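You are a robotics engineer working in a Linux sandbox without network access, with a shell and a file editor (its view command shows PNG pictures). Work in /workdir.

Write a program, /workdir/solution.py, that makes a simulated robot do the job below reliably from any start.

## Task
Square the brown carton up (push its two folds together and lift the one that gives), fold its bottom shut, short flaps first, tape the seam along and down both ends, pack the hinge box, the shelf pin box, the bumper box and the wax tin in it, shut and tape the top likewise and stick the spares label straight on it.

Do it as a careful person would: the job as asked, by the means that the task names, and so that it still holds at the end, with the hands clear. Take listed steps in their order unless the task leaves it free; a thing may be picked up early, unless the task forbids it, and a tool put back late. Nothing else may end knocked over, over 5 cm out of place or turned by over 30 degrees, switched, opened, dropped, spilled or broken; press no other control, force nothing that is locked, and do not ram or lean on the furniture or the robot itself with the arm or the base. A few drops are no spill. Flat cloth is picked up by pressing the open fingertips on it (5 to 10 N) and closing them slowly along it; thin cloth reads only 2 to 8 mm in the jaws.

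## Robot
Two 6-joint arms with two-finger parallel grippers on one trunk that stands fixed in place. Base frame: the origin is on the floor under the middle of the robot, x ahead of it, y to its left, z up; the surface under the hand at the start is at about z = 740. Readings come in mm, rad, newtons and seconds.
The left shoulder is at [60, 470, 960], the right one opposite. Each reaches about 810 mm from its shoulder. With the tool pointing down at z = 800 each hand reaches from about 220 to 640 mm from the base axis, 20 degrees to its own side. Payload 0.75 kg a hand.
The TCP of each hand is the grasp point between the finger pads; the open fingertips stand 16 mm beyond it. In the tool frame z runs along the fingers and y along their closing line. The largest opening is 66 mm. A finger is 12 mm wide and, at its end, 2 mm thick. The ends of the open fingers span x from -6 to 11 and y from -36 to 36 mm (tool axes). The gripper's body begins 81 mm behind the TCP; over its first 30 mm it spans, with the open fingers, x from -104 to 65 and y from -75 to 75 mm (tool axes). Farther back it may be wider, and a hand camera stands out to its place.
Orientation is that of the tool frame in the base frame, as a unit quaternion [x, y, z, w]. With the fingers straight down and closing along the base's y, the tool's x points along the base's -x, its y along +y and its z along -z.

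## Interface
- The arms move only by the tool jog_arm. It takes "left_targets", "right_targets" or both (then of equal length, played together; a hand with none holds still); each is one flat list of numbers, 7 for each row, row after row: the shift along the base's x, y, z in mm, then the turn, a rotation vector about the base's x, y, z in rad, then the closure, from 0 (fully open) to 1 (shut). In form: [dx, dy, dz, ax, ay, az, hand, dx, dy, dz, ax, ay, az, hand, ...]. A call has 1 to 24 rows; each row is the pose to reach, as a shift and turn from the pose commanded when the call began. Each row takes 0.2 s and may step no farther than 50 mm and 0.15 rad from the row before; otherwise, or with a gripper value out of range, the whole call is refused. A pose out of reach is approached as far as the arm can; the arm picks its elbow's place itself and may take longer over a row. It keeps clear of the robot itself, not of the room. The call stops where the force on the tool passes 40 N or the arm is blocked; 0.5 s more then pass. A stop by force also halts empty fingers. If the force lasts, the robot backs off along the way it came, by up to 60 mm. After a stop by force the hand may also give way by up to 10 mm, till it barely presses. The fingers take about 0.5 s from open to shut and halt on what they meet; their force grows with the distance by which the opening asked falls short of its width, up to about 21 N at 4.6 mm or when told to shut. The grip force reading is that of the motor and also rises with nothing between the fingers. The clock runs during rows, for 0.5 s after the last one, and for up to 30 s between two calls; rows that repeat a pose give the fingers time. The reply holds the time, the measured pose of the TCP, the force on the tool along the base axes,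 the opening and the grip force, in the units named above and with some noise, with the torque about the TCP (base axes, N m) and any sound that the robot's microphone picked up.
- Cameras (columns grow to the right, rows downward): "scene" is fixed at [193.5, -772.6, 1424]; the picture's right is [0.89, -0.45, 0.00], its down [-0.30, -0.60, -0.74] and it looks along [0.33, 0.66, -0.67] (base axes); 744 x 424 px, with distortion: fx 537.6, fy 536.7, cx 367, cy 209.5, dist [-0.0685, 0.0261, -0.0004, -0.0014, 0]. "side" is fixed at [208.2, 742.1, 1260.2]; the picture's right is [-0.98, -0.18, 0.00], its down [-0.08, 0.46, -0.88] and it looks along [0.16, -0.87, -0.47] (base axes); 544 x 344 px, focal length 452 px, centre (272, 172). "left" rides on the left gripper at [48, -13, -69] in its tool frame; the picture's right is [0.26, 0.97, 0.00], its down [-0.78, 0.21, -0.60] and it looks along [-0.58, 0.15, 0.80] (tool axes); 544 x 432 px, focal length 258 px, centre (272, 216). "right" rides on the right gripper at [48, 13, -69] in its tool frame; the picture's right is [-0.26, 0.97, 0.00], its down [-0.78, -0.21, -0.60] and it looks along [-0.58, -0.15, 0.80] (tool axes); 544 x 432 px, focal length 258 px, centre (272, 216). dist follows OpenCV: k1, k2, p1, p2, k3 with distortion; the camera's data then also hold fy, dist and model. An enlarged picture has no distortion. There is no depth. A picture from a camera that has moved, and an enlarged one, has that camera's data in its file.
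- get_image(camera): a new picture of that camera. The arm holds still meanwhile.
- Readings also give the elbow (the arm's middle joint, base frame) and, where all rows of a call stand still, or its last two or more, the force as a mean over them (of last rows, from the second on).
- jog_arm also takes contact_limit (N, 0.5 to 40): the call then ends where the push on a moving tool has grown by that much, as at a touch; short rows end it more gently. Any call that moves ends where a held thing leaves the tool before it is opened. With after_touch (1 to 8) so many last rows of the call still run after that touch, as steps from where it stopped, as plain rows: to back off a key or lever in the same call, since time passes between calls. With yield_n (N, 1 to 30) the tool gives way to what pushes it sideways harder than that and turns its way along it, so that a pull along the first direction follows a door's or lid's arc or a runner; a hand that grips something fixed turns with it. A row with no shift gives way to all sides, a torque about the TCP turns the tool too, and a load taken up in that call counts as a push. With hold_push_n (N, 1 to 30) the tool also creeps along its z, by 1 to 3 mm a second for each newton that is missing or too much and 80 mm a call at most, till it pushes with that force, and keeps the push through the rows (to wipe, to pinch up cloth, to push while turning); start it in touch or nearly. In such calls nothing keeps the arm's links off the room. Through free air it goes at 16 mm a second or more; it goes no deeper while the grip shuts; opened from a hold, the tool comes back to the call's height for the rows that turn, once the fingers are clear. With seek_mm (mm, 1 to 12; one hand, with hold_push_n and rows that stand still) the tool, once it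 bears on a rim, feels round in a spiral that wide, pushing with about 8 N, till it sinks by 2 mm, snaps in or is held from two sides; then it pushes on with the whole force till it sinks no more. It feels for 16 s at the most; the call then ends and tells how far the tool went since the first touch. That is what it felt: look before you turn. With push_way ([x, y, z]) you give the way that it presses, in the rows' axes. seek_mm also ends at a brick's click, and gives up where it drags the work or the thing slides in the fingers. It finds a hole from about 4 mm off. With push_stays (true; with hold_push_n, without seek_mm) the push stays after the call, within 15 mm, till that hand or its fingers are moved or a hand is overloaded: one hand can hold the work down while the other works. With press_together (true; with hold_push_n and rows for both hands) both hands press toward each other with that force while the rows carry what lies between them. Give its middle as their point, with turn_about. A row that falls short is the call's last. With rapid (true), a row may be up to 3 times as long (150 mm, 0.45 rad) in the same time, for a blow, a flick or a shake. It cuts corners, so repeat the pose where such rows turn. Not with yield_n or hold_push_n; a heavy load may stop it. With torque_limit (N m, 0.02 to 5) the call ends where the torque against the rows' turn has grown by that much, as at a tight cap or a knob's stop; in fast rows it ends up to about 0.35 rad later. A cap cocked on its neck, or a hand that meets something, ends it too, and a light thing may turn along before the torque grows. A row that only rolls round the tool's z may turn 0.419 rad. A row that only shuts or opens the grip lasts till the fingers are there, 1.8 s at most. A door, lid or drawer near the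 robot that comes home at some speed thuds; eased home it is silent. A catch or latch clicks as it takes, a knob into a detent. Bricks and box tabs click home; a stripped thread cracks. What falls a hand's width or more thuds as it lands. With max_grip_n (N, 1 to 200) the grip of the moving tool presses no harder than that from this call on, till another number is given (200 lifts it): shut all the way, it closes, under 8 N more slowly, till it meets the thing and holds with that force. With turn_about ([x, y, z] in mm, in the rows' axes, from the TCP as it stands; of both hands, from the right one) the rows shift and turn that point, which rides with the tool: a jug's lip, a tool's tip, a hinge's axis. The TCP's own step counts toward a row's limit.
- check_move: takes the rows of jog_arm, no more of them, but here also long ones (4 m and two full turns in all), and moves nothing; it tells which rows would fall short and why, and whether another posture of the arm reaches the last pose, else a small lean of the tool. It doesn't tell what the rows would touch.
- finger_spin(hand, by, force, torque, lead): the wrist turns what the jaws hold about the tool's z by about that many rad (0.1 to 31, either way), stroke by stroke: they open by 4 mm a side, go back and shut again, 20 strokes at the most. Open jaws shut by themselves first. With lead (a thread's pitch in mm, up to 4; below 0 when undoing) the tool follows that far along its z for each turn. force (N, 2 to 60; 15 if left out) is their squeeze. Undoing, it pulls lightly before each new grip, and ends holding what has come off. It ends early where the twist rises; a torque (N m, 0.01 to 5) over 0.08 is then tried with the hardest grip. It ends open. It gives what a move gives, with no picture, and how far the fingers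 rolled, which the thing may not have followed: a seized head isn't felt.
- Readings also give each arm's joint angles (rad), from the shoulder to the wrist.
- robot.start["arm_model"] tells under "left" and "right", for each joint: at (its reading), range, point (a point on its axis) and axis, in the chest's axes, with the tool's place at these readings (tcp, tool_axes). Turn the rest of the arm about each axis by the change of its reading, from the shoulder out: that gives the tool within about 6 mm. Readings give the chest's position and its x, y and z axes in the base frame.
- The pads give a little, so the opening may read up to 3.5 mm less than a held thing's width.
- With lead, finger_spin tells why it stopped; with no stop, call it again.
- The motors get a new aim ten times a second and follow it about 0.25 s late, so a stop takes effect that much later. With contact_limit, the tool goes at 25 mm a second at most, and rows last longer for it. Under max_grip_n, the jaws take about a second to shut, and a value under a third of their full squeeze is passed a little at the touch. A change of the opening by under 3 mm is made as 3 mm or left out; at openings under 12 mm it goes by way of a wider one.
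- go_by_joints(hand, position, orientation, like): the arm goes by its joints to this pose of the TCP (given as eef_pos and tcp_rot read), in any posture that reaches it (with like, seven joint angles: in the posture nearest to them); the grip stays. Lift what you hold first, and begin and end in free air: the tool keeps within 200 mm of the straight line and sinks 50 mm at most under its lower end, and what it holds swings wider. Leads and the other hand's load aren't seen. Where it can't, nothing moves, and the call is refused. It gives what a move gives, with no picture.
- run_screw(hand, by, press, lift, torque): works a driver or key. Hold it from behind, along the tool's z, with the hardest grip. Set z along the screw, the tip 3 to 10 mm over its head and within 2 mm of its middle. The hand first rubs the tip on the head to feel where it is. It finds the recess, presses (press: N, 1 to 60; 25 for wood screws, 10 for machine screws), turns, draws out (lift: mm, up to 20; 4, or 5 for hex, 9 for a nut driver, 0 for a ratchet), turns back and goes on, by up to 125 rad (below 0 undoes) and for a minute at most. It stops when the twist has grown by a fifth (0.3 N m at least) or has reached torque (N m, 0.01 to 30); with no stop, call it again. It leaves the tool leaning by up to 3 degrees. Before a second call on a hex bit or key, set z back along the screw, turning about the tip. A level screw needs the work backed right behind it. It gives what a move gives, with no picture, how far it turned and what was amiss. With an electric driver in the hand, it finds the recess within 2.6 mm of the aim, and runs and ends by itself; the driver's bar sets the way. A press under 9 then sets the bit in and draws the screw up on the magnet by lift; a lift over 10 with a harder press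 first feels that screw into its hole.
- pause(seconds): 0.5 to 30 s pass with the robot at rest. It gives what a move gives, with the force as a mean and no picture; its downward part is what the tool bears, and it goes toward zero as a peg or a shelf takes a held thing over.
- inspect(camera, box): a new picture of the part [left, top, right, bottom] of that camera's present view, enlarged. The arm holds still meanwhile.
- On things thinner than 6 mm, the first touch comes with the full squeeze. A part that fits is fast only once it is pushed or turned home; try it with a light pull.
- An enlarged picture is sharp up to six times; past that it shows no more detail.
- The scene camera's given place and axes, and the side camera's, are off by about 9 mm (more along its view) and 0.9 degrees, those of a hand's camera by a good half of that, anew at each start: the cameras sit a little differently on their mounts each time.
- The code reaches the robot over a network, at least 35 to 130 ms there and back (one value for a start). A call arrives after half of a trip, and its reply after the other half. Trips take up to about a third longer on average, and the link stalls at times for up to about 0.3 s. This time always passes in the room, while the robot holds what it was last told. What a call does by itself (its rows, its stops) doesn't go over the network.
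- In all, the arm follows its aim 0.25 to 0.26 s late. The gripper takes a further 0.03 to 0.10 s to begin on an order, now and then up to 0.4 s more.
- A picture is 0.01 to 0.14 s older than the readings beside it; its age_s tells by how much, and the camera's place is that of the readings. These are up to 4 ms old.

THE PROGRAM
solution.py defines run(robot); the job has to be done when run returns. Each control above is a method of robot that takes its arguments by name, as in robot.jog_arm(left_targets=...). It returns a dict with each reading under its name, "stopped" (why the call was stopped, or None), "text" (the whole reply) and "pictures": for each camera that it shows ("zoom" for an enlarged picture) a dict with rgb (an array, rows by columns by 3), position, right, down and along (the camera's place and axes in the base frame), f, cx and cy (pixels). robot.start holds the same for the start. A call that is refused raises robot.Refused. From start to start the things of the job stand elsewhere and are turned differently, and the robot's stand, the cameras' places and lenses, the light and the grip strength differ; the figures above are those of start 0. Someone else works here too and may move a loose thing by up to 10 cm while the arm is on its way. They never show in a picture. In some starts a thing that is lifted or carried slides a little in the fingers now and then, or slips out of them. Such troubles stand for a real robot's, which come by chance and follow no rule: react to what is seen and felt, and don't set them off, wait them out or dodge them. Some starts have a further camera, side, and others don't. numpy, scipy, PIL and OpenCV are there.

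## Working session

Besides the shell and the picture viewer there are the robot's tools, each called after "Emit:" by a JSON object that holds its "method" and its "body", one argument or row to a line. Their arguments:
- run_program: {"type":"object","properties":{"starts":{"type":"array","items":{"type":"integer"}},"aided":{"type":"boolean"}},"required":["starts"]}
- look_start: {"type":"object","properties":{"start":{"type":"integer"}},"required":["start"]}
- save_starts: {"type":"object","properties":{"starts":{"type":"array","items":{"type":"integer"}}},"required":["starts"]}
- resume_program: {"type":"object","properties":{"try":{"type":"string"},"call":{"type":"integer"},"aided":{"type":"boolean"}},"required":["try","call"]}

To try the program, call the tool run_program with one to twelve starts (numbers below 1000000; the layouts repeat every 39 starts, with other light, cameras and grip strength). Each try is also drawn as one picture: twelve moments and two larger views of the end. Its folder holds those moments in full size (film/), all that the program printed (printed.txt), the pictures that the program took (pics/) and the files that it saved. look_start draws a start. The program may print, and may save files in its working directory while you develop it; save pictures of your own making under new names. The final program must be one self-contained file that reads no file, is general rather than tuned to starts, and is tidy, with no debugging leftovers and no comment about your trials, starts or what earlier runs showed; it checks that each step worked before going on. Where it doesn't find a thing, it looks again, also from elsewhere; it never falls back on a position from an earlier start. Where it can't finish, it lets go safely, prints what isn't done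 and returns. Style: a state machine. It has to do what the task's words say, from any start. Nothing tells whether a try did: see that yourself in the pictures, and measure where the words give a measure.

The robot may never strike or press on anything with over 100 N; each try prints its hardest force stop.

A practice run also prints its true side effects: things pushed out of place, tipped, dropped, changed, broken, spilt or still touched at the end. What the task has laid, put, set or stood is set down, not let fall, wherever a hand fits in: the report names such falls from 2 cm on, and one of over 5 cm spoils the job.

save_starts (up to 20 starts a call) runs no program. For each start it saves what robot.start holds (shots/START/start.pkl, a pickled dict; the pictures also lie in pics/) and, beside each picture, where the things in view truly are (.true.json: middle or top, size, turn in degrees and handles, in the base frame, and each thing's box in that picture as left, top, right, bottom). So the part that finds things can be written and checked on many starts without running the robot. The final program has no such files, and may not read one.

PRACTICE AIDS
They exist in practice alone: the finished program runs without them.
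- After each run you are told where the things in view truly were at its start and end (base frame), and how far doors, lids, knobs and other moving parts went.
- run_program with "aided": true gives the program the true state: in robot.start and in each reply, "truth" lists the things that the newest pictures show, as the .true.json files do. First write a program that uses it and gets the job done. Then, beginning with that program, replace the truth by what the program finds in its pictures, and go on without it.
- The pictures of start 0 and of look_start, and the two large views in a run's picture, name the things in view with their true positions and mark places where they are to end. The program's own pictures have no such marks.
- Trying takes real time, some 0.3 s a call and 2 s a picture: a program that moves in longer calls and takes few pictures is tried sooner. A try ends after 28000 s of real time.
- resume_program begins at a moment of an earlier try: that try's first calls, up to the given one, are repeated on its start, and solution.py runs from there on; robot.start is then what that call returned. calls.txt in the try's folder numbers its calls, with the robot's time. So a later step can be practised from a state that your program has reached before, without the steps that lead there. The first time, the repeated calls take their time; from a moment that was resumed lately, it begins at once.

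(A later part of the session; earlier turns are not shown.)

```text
Not done: shutting and taping the bottom, packing the hinge box, packing the wax tin, packing the shelf pin box, packing the bumper box, shutting and taping the top, sticking the label on

start 214: the program ran to its end; ended at 1493 s after 782 calls; force stops 0; side effects: none; picture: runs/142_start214/film.png
truly, at the start (base frame, mm): hinge box middle [474.0, 45.0, 760.0], turned -76.0 degrees; brown carton inside top [447.0, -175.0, 828.0], turned -105.0 degrees; shelf pin box middle [359.0, 86.0, 755.0], turned 35.0 degrees; bumper box middle [460.0, 224.0, 752.0], turned -77.0 degrees; wax tin middle [359.0, 214.0, 757.0], turned -110.0 degrees; spares label middle [582.0, 127.0, 815.0], turned -107.0 degrees; brown carton left bottom flap middle [412.0, -129.0, 749.0], turned to 0.0 degrees (shut 90.0, open 0.0); label feeder middle [607.0, 120.0, 777.0], turned -107.0 degrees; brown carton front bottom flap middle [399.0, -162.0, 742.0], turned to 0.0 degrees (shut 90.0, open 0.0); brown carton left wall middle [499.0, -153.0, 749.0], turned to 2.0 degrees (shut 90.0, open 0.0); brown carton back bottom flap middle [354.0, -326.0, 752.0], turned to 0.0 degrees (shut 90.0, open 0.0); brown carton right bottom flap middle [349.0, -361.0, 745.0], turned to -0.0 degrees (shut 90.0, open 0.0); brown carton back wall middle [445.0, -351.0, 752.0], turned to 178.0 degrees (shut 90.0, open 0.0); brown carton left top flap middle [586.0, -177.0, 749.0], turned to 0.0 degrees (shut 90.0, open 0.0)
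truly, at the end (base frame, mm): brown carton middle [465.0, -157.0, 792.0], turned -88.0 degrees; hinge box middle [361.0, -157.0, 763.0], turned 1.0 degrees; brown carton inside top [378.0, -159.0, 748.0], turned -88.0 degrees; shelf pin box middle [399.0, -157.0, 798.0], turned 2.0 degrees; bumper box middle [397.0, -158.0, 826.0], turned 1.0 degrees; wax tin middle [331.0, -159.0, 800.0], turned 73.0 degrees; spares label middle [336.0, -148.0, 845.0], turned -178.0 degrees; brown carton right top flap middle [382.0, -235.0, 837.0], turned to 92.6 degrees (shut 90.0, open 0.0); brown carton right wall middle [381.0, -278.0, 792.0], turned to 92.0 degrees (shut 90.0, open 0.0); red tape gun middle [552.0, -603.0, 769.0], turned 24.0 degrees; brown carton front top flap middle [422.0, -158.0, 843.0], turned to 90.3 degrees (shut 90.0, open 0.0); brown carton back top flap middle [334.0, -154.0, 843.0], turned to 90.3 degrees (shut 90.0, open 0.0); brown carton right bottom flap middle [382.0, -235.0, 745.0], turned to 89.7 degrees (shut 90.0, open 0.0)
truly, parts that move: brown carton left bottom flap turns from 90 (shut) to 0 (open) degrees: 0 at the start, 0 to 150.2 on the way, 89.7 at the end; brown carton front bottom flap turns from 90 (shut) to 0 (open) degrees: 0 at the start, 0 to 90.3 on the way, 90 at the end; brown carton left wall turns from 90 (shut) to 0 (open) degrees: 2 at the start, 2 to 135 on the way, 92 at the end; brown carton back bottom flap turns from 90 (shut) to 0 (open) degrees: 0 at the start, -0.3 to 90.3 on the way, 90 at the end; brown carton right bottom flap turns from 90 (shut) to 0 (open) degrees: -0 at the start, -0 to 151.6 on the way, 89.7 at the end; brown carton back wall turns from 90 (shut) to 0 (open) degrees: 178 at the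 start, 45 to 178 on the way, 88 at the end; brown carton left top flap turns from 90 (shut) to 0 (open) degrees: 0 at the start, 0 to 150.8 on the way, 91.7 at the end; brown carton right wall turns from 90 (shut) to 0 (open) degrees: 2 at the start, 2 to 135 on the way, 92 at the end
clear: the hinge box has been moved
pack: stopped in row 4 (right hand): the force on the tool changed by as much as was asked; the commanded pose now lies on the row's line, as far along as the tool got
pack: stopped in row 2 (right hand): the force on the tool changed by as much as was asked; the commanded pose now lies on the row's line, as far along as the tool got
pack: stopped in row 4 (right hand): the force on the tool changed by as much as was asked; the commanded pose now lies on the row's line, as far along as the tool got
pack: stopped in row 4 (right hand): the force on the tool changed by as much as was asked; the commanded pose now lies on the row's line, as far along as the tool got
The carton is packed, taped and labelled; the label is 1 degrees off the seam.

start 215: the program ran to its end; ended at 1338 s after 733 calls; force stops 0; side effects: none; picture: runs/142_start215/film.png
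truly, at the start (base frame, mm): brown carton middle [397.0, -127.0, 742.0], turned -81.0 degrees; hinge box middle [308.0, 109.0, 760.0], turned -178.0 degrees; brown carton inside top [353.0, -134.0, 828.0], turned -81.0 degrees; shelf pin box middle [477.0, 91.0, 755.0], turned -130.0 degrees; bumper box middle [338.0, 223.0, 752.0], turned -51.0 degrees; wax tin middle [469.0, 223.0, 757.0], turned 151.0 degrees; spares label middle [597.0, 144.0, 815.0], turned -91.0 degrees; brown carton left bottom flap middle [303.0, -107.0, 749.0], turned to 0.0 degrees (shut 90.0, open 0.0); brown carton front bottom flap middle [305.0, -142.0, 742.0], turned to 0.0 degrees (shut 90.0, open 0.0); brown carton left wall middle [392.0, -93.0, 749.0], turned to 2.0 degrees (shut 90.0, open 0.0); brown carton back bottom flap middle [332.0, -310.0, 752.0], turned to 0.0 degrees (shut 90.0, open 0.0); brown carton back wall middle [425.0, -295.0, 752.0], turned to 178.0 degrees (shut 90.0, open 0.0); brown carton left top flap middle [480.0, -78.0, 749.0], turned to 0.0 degrees (shut 90.0, open 0.0); brown carton front top flap middle [490.0, -112.0, 742.0], turned to 0.0 degrees (shut 90.0, open 0.0); brown carton right bottom flap middle [342.0, -344.0, 745.0], turned to -0.0 degrees (shut 90.0, open 0.0); brown carton right wall middle [431.0, -330.0, 745.0], turned to 2.0 degrees (shut 90.0, open 0.0)
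truly, at the end (base frame, mm): brown carton middle [433.0, -160.0, 792.0], turned -89.0 degrees; hinge box middle [332.0, -158.0, 763.0], turned 0.0 degrees; brown carton inside top [346.0, -161.0, 748.0], turned -89.0 degrees; shelf pin box middle [370.0, -160.0, 798.0], turned 1.0 degrees; bumper box middle [366.0, -158.0, 826.0], turned 1.0 degrees; wax tin middle [296.0, -159.0, 800.0], turned -27.0 degrees; spares label middle [301.0, -155.0, 845.0], turned -180.0 degrees; brown carton right top flap middle [349.0, -237.0, 837.0], turned to 93.0 degrees (shut 90.0, open 0.0); red tape gun middle [480.0, -504.0, 769.0], turned -1.0 degrees; brown carton right wall middle [348.0, -280.0, 792.0], turned to 91.6 degrees (shut 90.0, open 0.0); brown carton front top flap middle [390.0, -160.0, 843.0], turned to 90.2 degrees (shut 90.0, open 0.0); packing tape roll middle [410.0, -693.0, 764.0], turned 90.0 degrees; brown carton back top flap middle [302.0, -157.0, 843.0], turned to 90.3 degrees (shut 90.0, open 0.0)
truly, parts that move: brown carton left bottom flap turns from 90 (shut) to 0 (open) degrees: 0 at the start, 0 to 152.9 on the way, 89.7 at the end; brown carton front bottom flap turns from 90 (shut) to 0 (open) degrees: 0 at the start, 0 to 90.4 on the way, 90 at the end; brown carton left wall turns from 90 (shut) to 0 (open) degrees: 2 at the start, 2 to 135 on the way, 91.6 at the end; brown carton back bottom flap turns from 90 (shut) to 0 (open) degrees: 0 at the start, -2.4 to 90.4 on the way, 90 at the end; brown carton back wall turns from 90 (shut) to 0 (open) degrees: 178 at the start, 45 to 178 on the way, 88.4 at the end; brown carton left top flap turns from 90 (shut) to 0 (open) degrees: 0 at the start, 0 to 152.2 on the way, 92.6 at the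 end; brown carton front top flap turns from 90 (shut) to 0 (open) degrees: 0 at the start, -83.6 to 90.4 on the way, 90.2 at the end; brown carton right bottom flap turns from 90 (shut) to 0 (open) degrees: -0 at the start, -0 to 152.9 on the way, 89.7 at the end
The carton is packed, taped and labelled; the label is 0 degrees off the seam.

start 216: the program ran to its end; ended at 1346 s after 713 calls; force stops 0; side effects: none; picture: runs/142_start216/film.png
truly, at the start (base frame, mm): brown carton middle [438.0, -167.0, 742.0], turned -85.0 degrees; hinge box middle [307.0, 57.0, 760.0], turned 79.0 degrees; brown carton inside top [394.0, -170.0, 828.0], turned -85.0 degrees; shelf pin box middle [310.0, 194.0, 755.0], turned -76.0 degrees; bumper box middle [407.0, 219.0, 752.0], turned -25.0 degrees; wax tin middle [440.0, 38.0, 757.0], turned -69.0 degrees; spares label middle [602.0, 47.0, 815.0], turned -77.0 degrees; brown carton left bottom flap middle [346.0, -139.0, 749.0], turned to 0.0 degrees (shut 90.0, open 0.0); brown carton left wall middle [435.0, -132.0, 749.0], turned to 2.0 degrees (shut 90.0, open 0.0); brown carton front bottom flap middle [345.0, -175.0, 742.0], turned to 0.0 degrees (shut 90.0, open 0.0); label feeder middle [627.0, 53.0, 777.0], turned -77.0 degrees; brown carton left top flap middle [525.0, -124.0, 749.0], turned to 0.0 degrees (shut 90.0, open 0.0); brown carton front top flap middle [532.0, -158.0, 742.0], turned to 0.0 degrees (shut 90.0, open 0.0); brown carton back bottom flap middle [360.0, -344.0, 752.0], turned to 0.0 degrees (shut 90.0, open 0.0); brown carton right bottom flap middle [367.0, -379.0, 745.0], turned to -0.0 degrees (shut 90.0, open 0.0); brown carton back wall middle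 [453.0, -336.0, 752.0], turned to 178.0 degrees (shut 90.0, open 0.0)
truly, at the end (base frame, mm): brown carton middle [436.0, -155.0, 792.0], turned -89.0 degrees; hinge box middle [332.0, -154.0, 763.0], turned -179.0 degrees; brown carton inside top [350.0, -157.0, 748.0], turned -89.0 degrees; shelf pin box middle [375.0, -153.0, 798.0], turned 2.0 degrees; bumper box middle [369.0, -156.0, 826.0], turned 2.0 degrees; wax tin middle [301.0, -157.0, 800.0], turned 113.0 degrees; spares label middle [308.0, -129.0, 845.0], turned -179.0 degrees; brown carton right top flap middle [352.0, -234.0, 837.0], turned to 93.0 degrees (shut 90.0, open 0.0); red tape gun middle [470.0, -556.0, 769.0], turned 14.0 degrees; brown carton right wall middle [352.0, -277.0, 792.0], turned to 91.2 degrees (shut 90.0, open 0.0); brown carton front top flap middle [393.0, -156.0, 843.0], turned to 90.3 degrees (shut 90.0, open 0.0); brown carton back top flap middle [306.0, -154.0, 843.0], turned to 90.3 degrees (shut 90.0, open 0.0); brown carton right bottom flap middle [352.0, -234.0, 745.0], turned to 89.7 degrees (shut 90.0, open 0.0); packing tape roll middle [410.0, -743.0, 764.0], turned 90.0 degrees
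truly, parts that move: brown carton left bottom flap turns from 90 (shut) to 0 (open) degrees: 0 at the start, 0 to 149.8 on the way, 89.7 at the end; brown carton left wall turns from 90 (shut) to 0 (open) degrees: 2 at the start, 2 to 135 on the way, 91.2 at the end; brown carton front bottom flap turns from 90 (shut) to 0 (open) degrees: 0 at the start, 0 to 90.4 on the way, 90 at the end; brown carton left top flap turns from 90 (shut) to 0 (open) degrees: 0 at the start, 0 to 151.5 on the way, 92 at the end; brown carton front top flap turns from 90 (shut) to 0 (open) degrees: 0 at the start, -83.6 to 90.4 on the way, 90.3 at the end; brown carton back bottom flap turns from 90 (shut) to 0 (open) degrees: 0 at the start, -2.4 to 90.3 on the way, 90 at the end; brown carton right bottom flap turns from 90 (shut) to 0 (open) degrees: -0 at the start, -0 to 152.4 on the way, 89.7 at the end; brown carton back wall turns from 90 (shut) to 0 (open) degrees: 178 at the start, 45 to 178 on the way, 88.8 at the end
The carton is packed, taped and labelled; the label is 1 degrees off the seam.

start 218: the program ran to its end; ended at 1612 s after 861 calls; force stops 0; side effects: none; picture: runs/142_start218/film.png
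truly, at the start (base frame, mm): brown carton middle [440.0, -131.0, 742.0], turned -98.0 degrees; hinge box middle [348.0, 102.0, 760.0], turned -5.0 degrees; brown carton inside top [396.0, -125.0, 828.0], turned -98.0 degrees; shelf pin box middle [300.0, 228.0, 755.0], turned 172.0 degrees; bumper box middle [574.0, 23.0, 752.0], turned -28.0 degrees; wax tin middle [386.0, 292.0, 757.0], turned 111.0 degrees; spares label middle [555.0, 142.0, 815.0], turned -90.0 degrees; brown carton left bottom flap middle [356.0, -84.0, 749.0], turned to 0.0 degrees (shut 90.0, open 0.0); brown carton front bottom flap middle [347.0, -118.0, 742.0], turned to 0.0 degrees (shut 90.0, open 0.0); brown carton left wall middle [445.0, -96.0, 749.0], turned to 2.0 degrees (shut 90.0, open 0.0); label feeder middle [581.0, 142.0, 777.0], turned -90.0 degrees; brown carton back bottom flap middle [323.0, -286.0, 752.0], turned to 0.0 degrees (shut 90.0, open 0.0); brown carton right bottom flap middle [322.0, -322.0, 745.0], turned to -0.0 degrees (shut 90.0, open 0.0); brown carton back wall middle [416.0, -299.0, 752.0], turned to 178.0 degrees (shut 90.0, open 0.0); brown carton left top flap middle [534.0, -109.0, 749.0], turned to 0.0 degrees (shut 90.0, open 0.0); brown carton front top flap middle [533.0, -144.0, 742.0], turned to 0.0 degrees (shut 90.0, open 0.0)
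truly, at the end (base frame, mm): brown carton middle [430.0, -159.0, 792.0], turned -89.0 degrees; hinge box middle [328.0, -159.0, 763.0], turned -179.0 degrees; brown carton inside top [344.0, -162.0, 748.0], turned -89.0 degrees; shelf pin box middle [371.0, -158.0, 798.0], turned -179.0 degrees; bumper box middle [367.0, -157.0, 826.0], turned 1.0 degrees; wax tin middle [294.0, -159.0, 800.0], turned -65.0 degrees; spares label middle [300.0, -153.0, 845.0], turned -179.0 degrees; red tape gun middle [426.0, -528.0, 769.0], turned 10.0 degrees; brown carton right top flap middle [347.0, -237.0, 837.0], turned to 93.1 degrees (shut 90.0, open 0.0); brown carton right wall middle [346.0, -280.0, 792.0], turned to 92.1 degrees (shut 90.0, open 0.0); brown carton front top flap middle [387.0, -161.0, 843.0], turned to 90.3 degrees (shut 90.0, open 0.0); packing tape roll middle [410.0, -693.0, 764.0], turned 90.0 degrees; brown carton back top flap middle [300.0, -156.0, 843.0], turned to 90.3 degrees (shut 90.0, open 0.0)
truly, parts that move: brown carton left bottom flap turns from 90 (shut) to 0 (open) degrees: 0 at the start, 0 to 149.6 on the way, 89.7 at the end; brown carton front bottom flap turns from 90 (shut) to 0 (open) degrees: 0 at the start, 0 to 90.3 on the way, 90 at the end; brown carton left wall turns from 90 (shut) to 0 (open) degrees: 2 at the start, 2 to 135 on the way, 92.1 at the end; brown carton back bottom flap turns from 90 (shut) to 0 (open) degrees: 0 at the start, -0.2 to 90.3 on the way, 90 at the end; brown carton right bottom flap turns from 90 (shut) to 0 (open) degrees: -0 at the start, -0 to 149.8 on the way, 89.7 at the end; brown carton back wall turns from 90 (shut) to 0 (open) degrees: 178 at the start, 45 to 178 on the way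, 87.9 at the end; brown carton left top flap turns from 90 (shut) to 0 (open) degrees: 0 at the start, 0 to 151.7 on the way, 92.2 at the end; brown carton front top flap turns from 90 (shut) to 0 (open) degrees: 0 at the start, -82.7 to 90.4 on the way, 90.3 at the end
relay: stopped in row 6 (left hand): the held thing left the tool; the commanded pose is now the measured one
pack: stopped in row 5 (right hand): the held thing left the tool; the commanded pose is now the measured one
The carton is packed, taped and labelled; the label is 0 degrees off the seam.

start 219: the program ran to its end; ended at 1368 s after 712 calls; force stops 0; side effects: none; picture: runs/142_start219/film.png
truly, at the start (base frame, mm): hinge box middle [498.0, 55.0, 760.0], turned -1.0 degrees; brown carton inside top [431.0, -118.0, 828.0], turned -97.0 degrees; shelf pin box middle [438.0, 278.0, 755.0], turned 58.0 degrees; bumper box middle [413.0, 177.0, 752.0], turned -24.0 degrees; wax tin middle [310.0, 272.0, 757.0], turned -1.0 degrees; spares label middle [605.0, 142.0, 815.0], turned -90.0 degrees; brown carton left bottom flap middle [390.0, -78.0, 749.0], turned to 0.0 degrees (shut 90.0, open 0.0); brown carton front bottom flap middle [382.0, -112.0, 742.0], turned to 0.0 degrees (shut 90.0, open 0.0); brown carton back bottom flap middle [362.0, -281.0, 752.0], turned to 0.0 degrees (shut 90.0, open 0.0); brown carton left wall middle [479.0, -89.0, 749.0], turned to 2.0 degrees (shut 90.0, open 0.0); brown carton right bottom flap middle [361.0, -316.0, 745.0], turned to -0.0 degrees (shut 90.0, open 0.0); brown carton back wall middle [455.0, -292.0, 752.0], turned to 178.0 degrees (shut 90.0, open 0.0); brown carton right wall middle [451.0, -327.0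, 745.0], turned to 2.0 degrees (shut 90.0, open 0.0); brown carton left top flap middle [569.0, -99.0, 749.0], turned to 0.0 degrees (shut 90.0, open 0.0); brown carton front top flap middle [568.0, -135.0, 742.0], turned to 0.0 degrees (shut 90.0, open 0.0); brown carton back top flap middle [548.0, -303.0, 752.0], turned to 0.0 degrees (shut 90.0, open 0.0)
truly, at the end (base frame, mm): brown carton middle [464.0, -158.0, 792.0], turned -89.0 degrees; hinge box middle [362.0, -158.0, 763.0], turned -179.0 degrees; brown carton inside top [377.0, -160.0, 748.0], turned -89.0 degrees; shelf pin box middle [398.0, -157.0, 798.0], turned 1.0 degrees; bumper box middle [395.0, -157.0, 826.0], turned -179.0 degrees; wax tin middle [326.0, -158.0, 800.0], turned -179.0 degrees; spares label middle [333.0, -149.0, 845.0], turned -179.0 degrees; brown carton right top flap middle [380.0, -236.0, 838.0], turned to 91.5 degrees (shut 90.0, open 0.0); red tape gun middle [482.0, -526.0, 769.0], turned 9.0 degrees; brown carton right wall middle [379.0, -279.0, 792.0], turned to 92.0 degrees (shut 90.0, open 0.0); brown carton front top flap middle [421.0, -159.0, 843.0], turned to 90.2 degrees (shut 90.0, open 0.0); brown carton back top flap middle [333.0, -155.0, 843.0], turned to 90.3 degrees (shut 90.0, open 0.0); packing tape roll middle [460.0, -693.0, 764.0], turned 90.0 degrees
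truly, parts that move: brown carton left bottom flap turns from 90 (shut) to 0 (open) degrees: 0 at the start, 0 to 152.9 on the way, 89.7 at the end; brown carton front bottom flap turns from 90 (shut) to 0 (open) degrees: 0 at the start, 0 to 90.3 on the way, 90 at the end; brown carton back bottom flap turns from 90 (shut) to 0 (open) degrees: 0 at the start, -0.1 to 90.4 on the way, 90 at the end; brown carton left wall turns from 90 (shut) to 0 (open) degrees: 2 at the start, 2 to 135 on the way, 92 at the end; brown carton right bottom flap turns from 90 (shut) to 0 (open) degrees: -0 at the start, -0 to 152.3 on the way, 89.7 at the end; brown carton back wall turns from 90 (shut) to 0 (open) degrees: 178 at the start, 45 to 178 on the way, 88 at the end; brown carton right wall turns from 90 (shut) to 0 (open) degrees: 2 at the start, 2 to 135 on the way, 92 at the end; brown carton left top flap turns from 90 (shut) to 0 (open) degrees: 0 at the start, 0 to 152.1 on the way, 92.2 at the end
The carton is packed, taped and labelled; the label is 0 degrees off the seam.

start 220: the program ran to its end; ended at 1289 s after 677 calls; force stops 0; side effects: none; picture: runs/142_start220/film.png
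truly, at the start (base frame, mm): brown carton middle [447.0, -67.0, 742.0], turned -76.0 degrees; hinge box middle [359.0, 291.0, 760.0], turned -82.0 degrees; brown carton inside top [404.0, -78.0, 828.0], turned -76.0 degrees; shelf pin box middle [412.0, 120.0, 755.0], turned 124.0 degrees; bumper box middle [481.0, 259.0, 752.0], turned -109.0 degrees; wax tin middle [301.0, 138.0, 757.0], turned 44.0 degrees; spares label middle [597.0, 183.0, 815.0], turned -82.0 degrees; brown carton left bottom flap middle [352.0, -55.0, 749.0], turned to 0.0 degrees (shut 90.0, open 0.0); brown carton front bottom flap middle [356.0, -90.0, 742.0], turned to 0.0 degrees (shut 90.0, open 0.0); brown carton left wall middle [439.0, -33.0, 749.0], turned to 2.0 degrees (shut 90.0, open 0.0); brown carton back bottom flap middle [398.0, -255.0, 752.0], turned to 0.0 degrees (shut 90.0, open 0.0); brown carton back wall middle [489.0, -232.0, 752.0], turned to 178.0 degrees (shut 90.0, open 0.0); brown carton left top flap middle [526.0, -11.0, 749.0], turned to 0.0 degrees (shut 90.0, open 0.0); brown carton right bottom flap middle [410.0, -288.0, 745.0], turned to -0.0 degrees (shut 90.0, open 0.0); brown carton front top flap middle [538.0, -45.0, 742.0], turned to 0.0 degrees (shut 90.0, open 0.0); brown carton right wall middle [497.0, -266.0, 745.0], turned to 2.0 degrees (shut 90.0, open 0.0)
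truly, at the end (base frame, mm): brown carton middle [440.0, -152.0, 792.0], turned -88.0 degrees; hinge box middle [338.0, -153.0, 763.0], turned 2.0 degrees; brown carton inside top [354.0, -156.0, 748.0], turned -88.0 degrees; shelf pin box middle [375.0, -151.0, 798.0], turned 3.0 degrees; bumper box middle [376.0, -150.0, 826.0], turned 3.0 degrees; wax tin middle [305.0, -156.0, 800.0], turned 166.0 degrees; spares label middle [308.0, -148.0, 845.0], turned -177.0 degrees; red tape gun middle [435.0, -462.0, 769.0], turned 16.0 degrees; brown carton right top flap middle [358.0, -231.0, 837.0], turned to 92.6 degrees (shut 90.0, open 0.0); brown carton right wall middle [358.0, -274.0, 792.0], turned to 92.0 degrees (shut 90.0, open 0.0); packing tape roll middle [410.0, -643.0, 764.0], turned 90.0 degrees; brown carton front top flap middle [397.0, -154.0, 843.0], turned to 90.2 degrees (shut 90.0, open 0.0); brown carton back top flap middle [310.0, -151.0, 843.0], turned to 90.3 degrees (shut 90.0, open 0.0); brown carton right bottom flap middle [358.0, -231.0, 745.0], turned to 89.7 degrees (shut 90.0, open 0.0)
truly, parts that move: brown carton left bottom flap turns from 90 (shut) to 0 (open) degrees: 0 at the start, 0 to 153 on the way, 89.7 at the end; brown carton front bottom flap turns from 90 (shut) to 0 (open) degrees: 0 at the start, 0 to 90.3 on the way, 90 at the end; brown carton left wall turns from 90 (shut) to 0 (open) degrees: 2 at the start, 2 to 135 on the way, 92 at the end; brown carton back bottom flap turns from 90 (shut) to 0 (open) degrees: 0 at the start, 0 to 90.3 on the way, 90 at the end; brown carton back wall turns from 90 (shut) to 0 (open) degrees: 178 at the start, 45 to 178 on the way, 88 at the end; brown carton left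 top flap turns from 90 (shut) to 0 (open) degrees: 0 at the start, 0 to 151.3 on the way, 92 at the end; brown carton right bottom flap turns from 90 (shut) to 0 (open) degrees: -0 at the start, -0 to 150.7 on the way, 89.7 at the end; brown carton front top flap turns from 90 (shut) to 0 (open) degrees: 0 at the start, -79.5 to 90.4 on the way, 90.2 at the end
clear: the shelf pin box has been moved
The carton is packed, taped and labelled; the label is 0 degrees off the seam.

start 233: the program ran to its end; ended at 1321 s after 687 calls; force stops 0; side effects: none; picture: runs/142_start233/film.png
truly, at the start (base frame, mm): brown carton middle [399.0, -129.0, 742.0], turned -91.0 degrees; hinge box middle [467.0, 173.0, 760.0], turned -170.0 degrees; brown carton inside top [354.0, -129.0, 828.0], turned -91.0 degrees; shelf pin box middle [399.0, 297.0, 755.0], turned -64.0 degrees; bumper box middle [596.0, 274.0, 752.0], turned -139.0 degrees; wax tin middle [427.0, 43.0, 757.0], turned 96.0 degrees; spares label middle [594.0, 141.0, 815.0], turned -93.0 degrees; brown carton left bottom flap middle [309.0, -93.0, 749.0], turned to 0.0 degrees (shut 90.0, open 0.0); brown carton front bottom flap middle [305.0, -128.0, 742.0], turned to 0.0 degrees (shut 90.0, open 0.0); brown carton left wall middle [399.0, -94.0, 749.0], turned to 2.0 degrees (shut 90.0, open 0.0); brown carton back bottom flap middle [303.0, -298.0, 752.0], turned to 0.0 degrees (shut 90.0, open 0.0); brown carton back wall middle [397.0, -299.0, 752.0], turned to 178.0 degrees (shut 90.0, open 0.0); brown carton left top flap middle [489.0, -95.0, 749.0], turned to 0.0 degrees (shut 90.0, open 0.0); brown carton front top flap middle [492.0, -130.0, 742.0], turned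 to 0.0 degrees (shut 90.0, open 0.0); brown carton right bottom flap middle [306.0, -333.0, 745.0], turned to -0.0 degrees (shut 90.0, open 0.0); brown carton right wall middle [396.0, -335.0, 745.0], turned to 2.0 degrees (shut 90.0, open 0.0)
truly, at the end (base frame, mm): brown carton middle [466.0, -157.0, 792.0], turned -88.0 degrees; hinge box middle [362.0, -157.0, 763.0], turned 1.0 degrees; brown carton inside top [380.0, -160.0, 748.0], turned -88.0 degrees; shelf pin box middle [399.0, -155.0, 798.0], turned 1.0 degrees; bumper box middle [402.0, -154.0, 826.0], turned 2.0 degrees; wax tin middle [331.0, -159.0, 800.0], turned -142.0 degrees; spares label middle [338.0, -151.0, 845.0], turned -179.0 degrees; brown carton right top flap middle [383.0, -235.0, 837.0], turned to 92.5 degrees (shut 90.0, open 0.0); brown carton right wall middle [382.0, -278.0, 792.0], turned to 92.0 degrees (shut 90.0, open 0.0); red tape gun middle [523.0, -548.0, 769.0], turned 0.0 degrees; brown carton front top flap middle [423.0, -158.0, 843.0], turned to 90.3 degrees (shut 90.0, open 0.0); brown carton back top flap middle [336.0, -154.0, 843.0], turned to 90.3 degrees (shut 90.0, open 0.0); packing tape roll middle [460.0, -693.0, 764.0], turned 90.0 degrees
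truly, parts that move: brown carton left bottom flap turns from 90 (shut) to 0 (open) degrees: 0 at the start, 0 to 152.9 on the way, 89.7 at the end; brown carton front bottom flap turns from 90 (shut) to 0 (open) degrees: 0 at the start, 0 to 90.3 on the way, 90 at the end; brown carton left wall turns from 90 (shut) to 0 (open) degrees: 2 at the start, 2 to 135 on the way, 92 at the end; brown carton back bottom flap turns from 90 (shut) to 0 (open) degrees: 0 at the start, -2.4 to 90.3 on the way, 90 at the end; brown carton back wall turns from 90 (shut) to 0 (open) degrees: 178 at the start, 45 to 178 on the way, 88 at the end; brown carton left top flap turns from 90 (shut) to 0 (open) degrees: 0 at the start, 0 to 152.4 on the way, 92.7 at the end; brown carton front top flap turns from 90 (shut) to 0 (open) degrees: 0 at the start, -83.6 to 90.4 on the way, 90.3 at the end; brown carton right bottom flap turns from 90 (shut) to 0 (open) degrees: -0 at the start, -0 to 152 on the way, 89.7 at the end
relay: the hinge box has been moved
The carton is packed, taped and labelled; the label is 0 degrees off the seam.

start 234: the program ran to its end; ended at 1004 s after 485 calls; force stops 0; side effects: none; picture: runs/142_start234/film.png
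truly, at the start (base frame, mm): brown carton middle [460.0, -98.0, 742.0], turned -90.0 degrees; hinge box middle [367.0, 90.0, 760.0], turned -70.0 degrees; brown carton inside top [415.0, -98.0, 828.0], turned -90.0 degrees; shelf pin box middle [328.0, 222.0, 755.0], turned 138.0 degrees; bumper box middle [453.0, 215.0, 752.0], turned 140.0 degrees; wax tin middle [465.0, 92.0, 757.0], turned -99.0 degrees; spares label middle [605.0, 142.0, 815.0], turned -90.0 degrees; brown carton left bottom flap middle [370.0, -63.0, 749.0], turned to 0.0 degrees (shut 90.0, open 0.0); label feeder middle [631.0, 142.0, 777.0], turned -90.0 degrees; brown carton left wall middle [460.0, -63.0, 749.0], turned to 2.0 degrees (shut 90.0, open 0.0); brown carton front bottom flap middle [366.0, -98.0, 742.0], turned to 0.0 degrees (shut 90.0, open 0.0); brown carton left top flap middle [550.0, -63.0, 749.0], turned to 0.0 degrees (shut 90.0, open 0.0); brown carton front top flap middle [554.0, -98.0, 742.0], turned to 0.0 degrees (shut 90.0, open 0.0); brown carton back bottom flap middle [366.0, -268.0, 752.0], turned to 0.0 degrees (shut 90.0, open 0.0); brown carton right bottom flap middle [370.0, -303.0, 745.0], turned to -0.0 degrees (shut 90.0, open 0.0); brown carton back wall middle [460.0, -268.0, 752.0], turned to 178.0 degrees (shut 90.0, open 0.0)
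truly, at the end (base frame, mm): brown carton middle [287.0, -158.0, 876.0], turned -91.0 degrees; hinge box middle [372.0, 285.0, 760.0], turned -61.0 degrees; brown carton inside top [374.0, -159.0, 921.0], turned -91.0 degrees; shelf pin box middle [328.0, 222.0, 755.0], turned 138.0 degrees; bumper box middle [453.0, 215.0, 752.0], turned 140.0 degrees; wax tin middle [519.0, 271.0, 757.0], turned -100.0 degrees; spares label middle [605.0, 142.0, 815.0], turned -90.0 degrees; brown carton right bottom flap middle [372.0, -234.0, 922.0], turned to 91.3 degrees (shut 90.0, open 0.0); brown carton right wall middle [373.0, -278.0, 876.0], turned to 91.9 degrees (shut 90.0, open 0.0); red tape gun middle [436.0, -569.0, 789.0], turned 16.0 degrees; brown carton front bottom flap middle [322.0, -158.0, 953.0], turned to 53.4 degrees (shut 90.0, open 0.0); brown carton back bottom flap middle [426.0, -153.0, 953.0], turned to 53.4 degrees (shut 90.0, open 0.0); brown carton right top flap middle [373.0, -278.0, 787.0], turned to -0.0 degrees (shut 90.0, open 0.0); brown carton back wall middle [461.0, -154.0, 876.0], turned to 88.1 degrees (shut 90.0, open 0.0); packing tape roll middle [460.0, -693.0, 764.0], turned 90.0 degrees; brown carton left bottom flap middle [376.0, -77.0, 922.0], turned to 91.3 degrees (shut 90.0, open 0.0)
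truly, parts that move: brown carton left bottom flap turns from 90 (shut) to 0 (open) degrees: 0 at the start, 0 to 150.5 on the way, 91.3 at the end; brown carton left wall turns from 90 (shut) to 0 (open) degrees: 2 at the start, 2 to 135 on the way, 91.9 at the end; brown carton front bottom flap turns from 90 (shut) to 0 (open) degrees: 0 at the start, 0 to 90.3 on the way, 53.4 at the end; brown carton left top flap turns from 90 (shut) to 0 (open) degrees: 0 at the start, 0 to 0 on the way, 0 at the end; brown carton front top flap turns from 90 (shut) to 0 (open) degrees: 0 at the start, 0 to 1.5 on the way, 0.7 at the end; brown carton back bottom flap turns from 90 (shut) to 0 (open) degrees: 0 at the start, 0 to 90.3 on the way, 53.4 at the end; brown carton right bottom flap turns from 90 (shut) to 0 (open) degrees: -0 at the start, -0 to 150.4 on the way, 91.3 at the end; brown carton back wall turns from 90 (shut) to 0 (open) degrees: 178 at the start, 45 to 178 on the way, 88.1 at the end
clear: the wax tin has been moved
fetch_gun: stopped in row 5 (right hand): the held thing left the tool; the commanded pose is now the measured one
fetch_gun: the tape gun is not in the grip
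fetch_gun: the tape gun is not in the grip
fetch_gun: the tape gun is not in the grip
fetch_gun: the tape gun has been moved
fetch_gun: the tape gun is not in the grip
fetch_gun: the tape gun is not in the grip
Not done: shutting and taping the bottom, packing the hinge box, packing the wax tin, packing the shelf pin box, packing the bumper box, shutting and taping the top, sticking the label on

start 235: the program ran to its end; ended at 1303 s after 676 calls; force stops 0; side effects: none; picture: runs/142_start235/film.png
truly, at the start (base frame, mm): brown carton middle [360.0, -198.0, 742.0], turned -90.0 degrees; hinge box middle [242.0, 10.0, 760.0], turned -20.0 degrees; brown carton inside top [315.0, -198.0, 828.0], turned -90.0 degrees; shelf pin box middle [314.0, 146.0, 755.0], turned 64.0 degrees; bumper box middle [390.0, 137.0, 752.0], turned -93.0 degrees; wax tin middle [407.0, 29.0, 757.0], turned -56.0 degrees; spares label middle [505.0, 42.0, 815.0], turned -90.0 degrees; brown carton left wall middle [360.0, -163.0, 749.0], turned to 2.0 degrees (shut 90.0, open 0.0); brown carton left bottom flap middle [270.0, -163.0, 749.0], turned to 0.0 degrees (shut 90.0, open 0.0); brown carton front bottom flap middle [266.0, -198.0, 742.0], turned to 0.0 degrees (shut 90.0, open 0.0); brown carton left top flap middle [450.0, -163.0, 749.0], turned to 0.0 degrees (shut 90.0, open 0.0); brown carton front top flap middle [454.0, -198.0, 742.0], turned to 0.0 degrees (shut 90.0, open 0.0); brown carton back wall middle [360.0, -368.0, 752.0], turned to 178.0 degrees (shut 90.0, open 0.0); brown carton back bottom flap middle [266.0, -368.0, 752.0], turned to 0.0 degrees (shut 90.0, open 0.0); brown carton back top flap middle [454.0, -368.0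, 752.0], turned to 0.0 degrees (shut 90.0, open 0.0); brown carton right wall middle [360.0, -403.0, 745.0], turned to 2.0 degrees (shut 90.0, open 0.0)
truly, at the end (base frame, mm): brown carton middle [435.0, -155.0, 792.0], turned -89.0 degrees; hinge box middle [333.0, -157.0, 763.0], turned -179.0 degrees; brown carton inside top [348.0, -157.0, 748.0], turned -89.0 degrees; shelf pin box middle [368.0, -158.0, 798.0], turned 1.0 degrees; bumper box middle [368.0, -157.0, 826.0], turned 1.0 degrees; wax tin middle [297.0, -159.0, 800.0], turned 124.0 degrees; spares label middle [303.0, -148.0, 845.0], turned -179.0 degrees; brown carton right top flap middle [351.0, -233.0, 837.0], turned to 92.4 degrees (shut 90.0, open 0.0); brown carton right wall middle [351.0, -277.0, 792.0], turned to 91.4 degrees (shut 90.0, open 0.0); red tape gun middle [376.0, -627.0, 769.0], turned 10.0 degrees; brown carton front top flap middle [392.0, -156.0, 843.0], turned to 90.3 degrees (shut 90.0, open 0.0); brown carton back top flap middle [304.0, -154.0, 843.0], turned to 90.3 degrees (shut 90.0, open 0.0); brown carton right bottom flap middle [351.0, -233.0, 745.0], turned to 89.7 degrees (shut 90.0, open 0.0)
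truly, parts that move: brown carton left wall turns from 90 (shut) to 0 (open) degrees: 2 at the start, 2 to 135 on the way, 91.4 at the end; brown carton left bottom flap turns from 90 (shut) to 0 (open) degrees: 0 at the start, 0 to 152.7 on the way, 89.7 at the end; brown carton front bottom flap turns from 90 (shut) to 0 (open) degrees: 0 at the start, 0 to 90.4 on the way, 90 at the end; brown carton left top flap turns from 90 (shut) to 0 (open) degrees: 0 at the start, 0 to 150.4 on the way, 91.5 at the end; brown carton front top flap turns from 90 (shut) to 0 (open) degrees: 0 at the start, -82.3 to 90.4 on the way, 90.3 at the end; brown carton back wall turns from 90 (shut) to 0 (open) degrees: 178 at the start, 45 to 178 on the way, 88.6 at the end; brown carton back bottom flap turns from 90 (shut) to 0 (open) degrees: 0 at the start, -2.4 to 90.4 on the way, 90 at the end; brown carton back top flap turns from 90 (shut) to 0 (open) degrees: 0 at the start, -81.6 to 90.4 on the way, 90.3 at the end
The carton is packed, taped and labelled; the label is 0 degrees off the seam.
```

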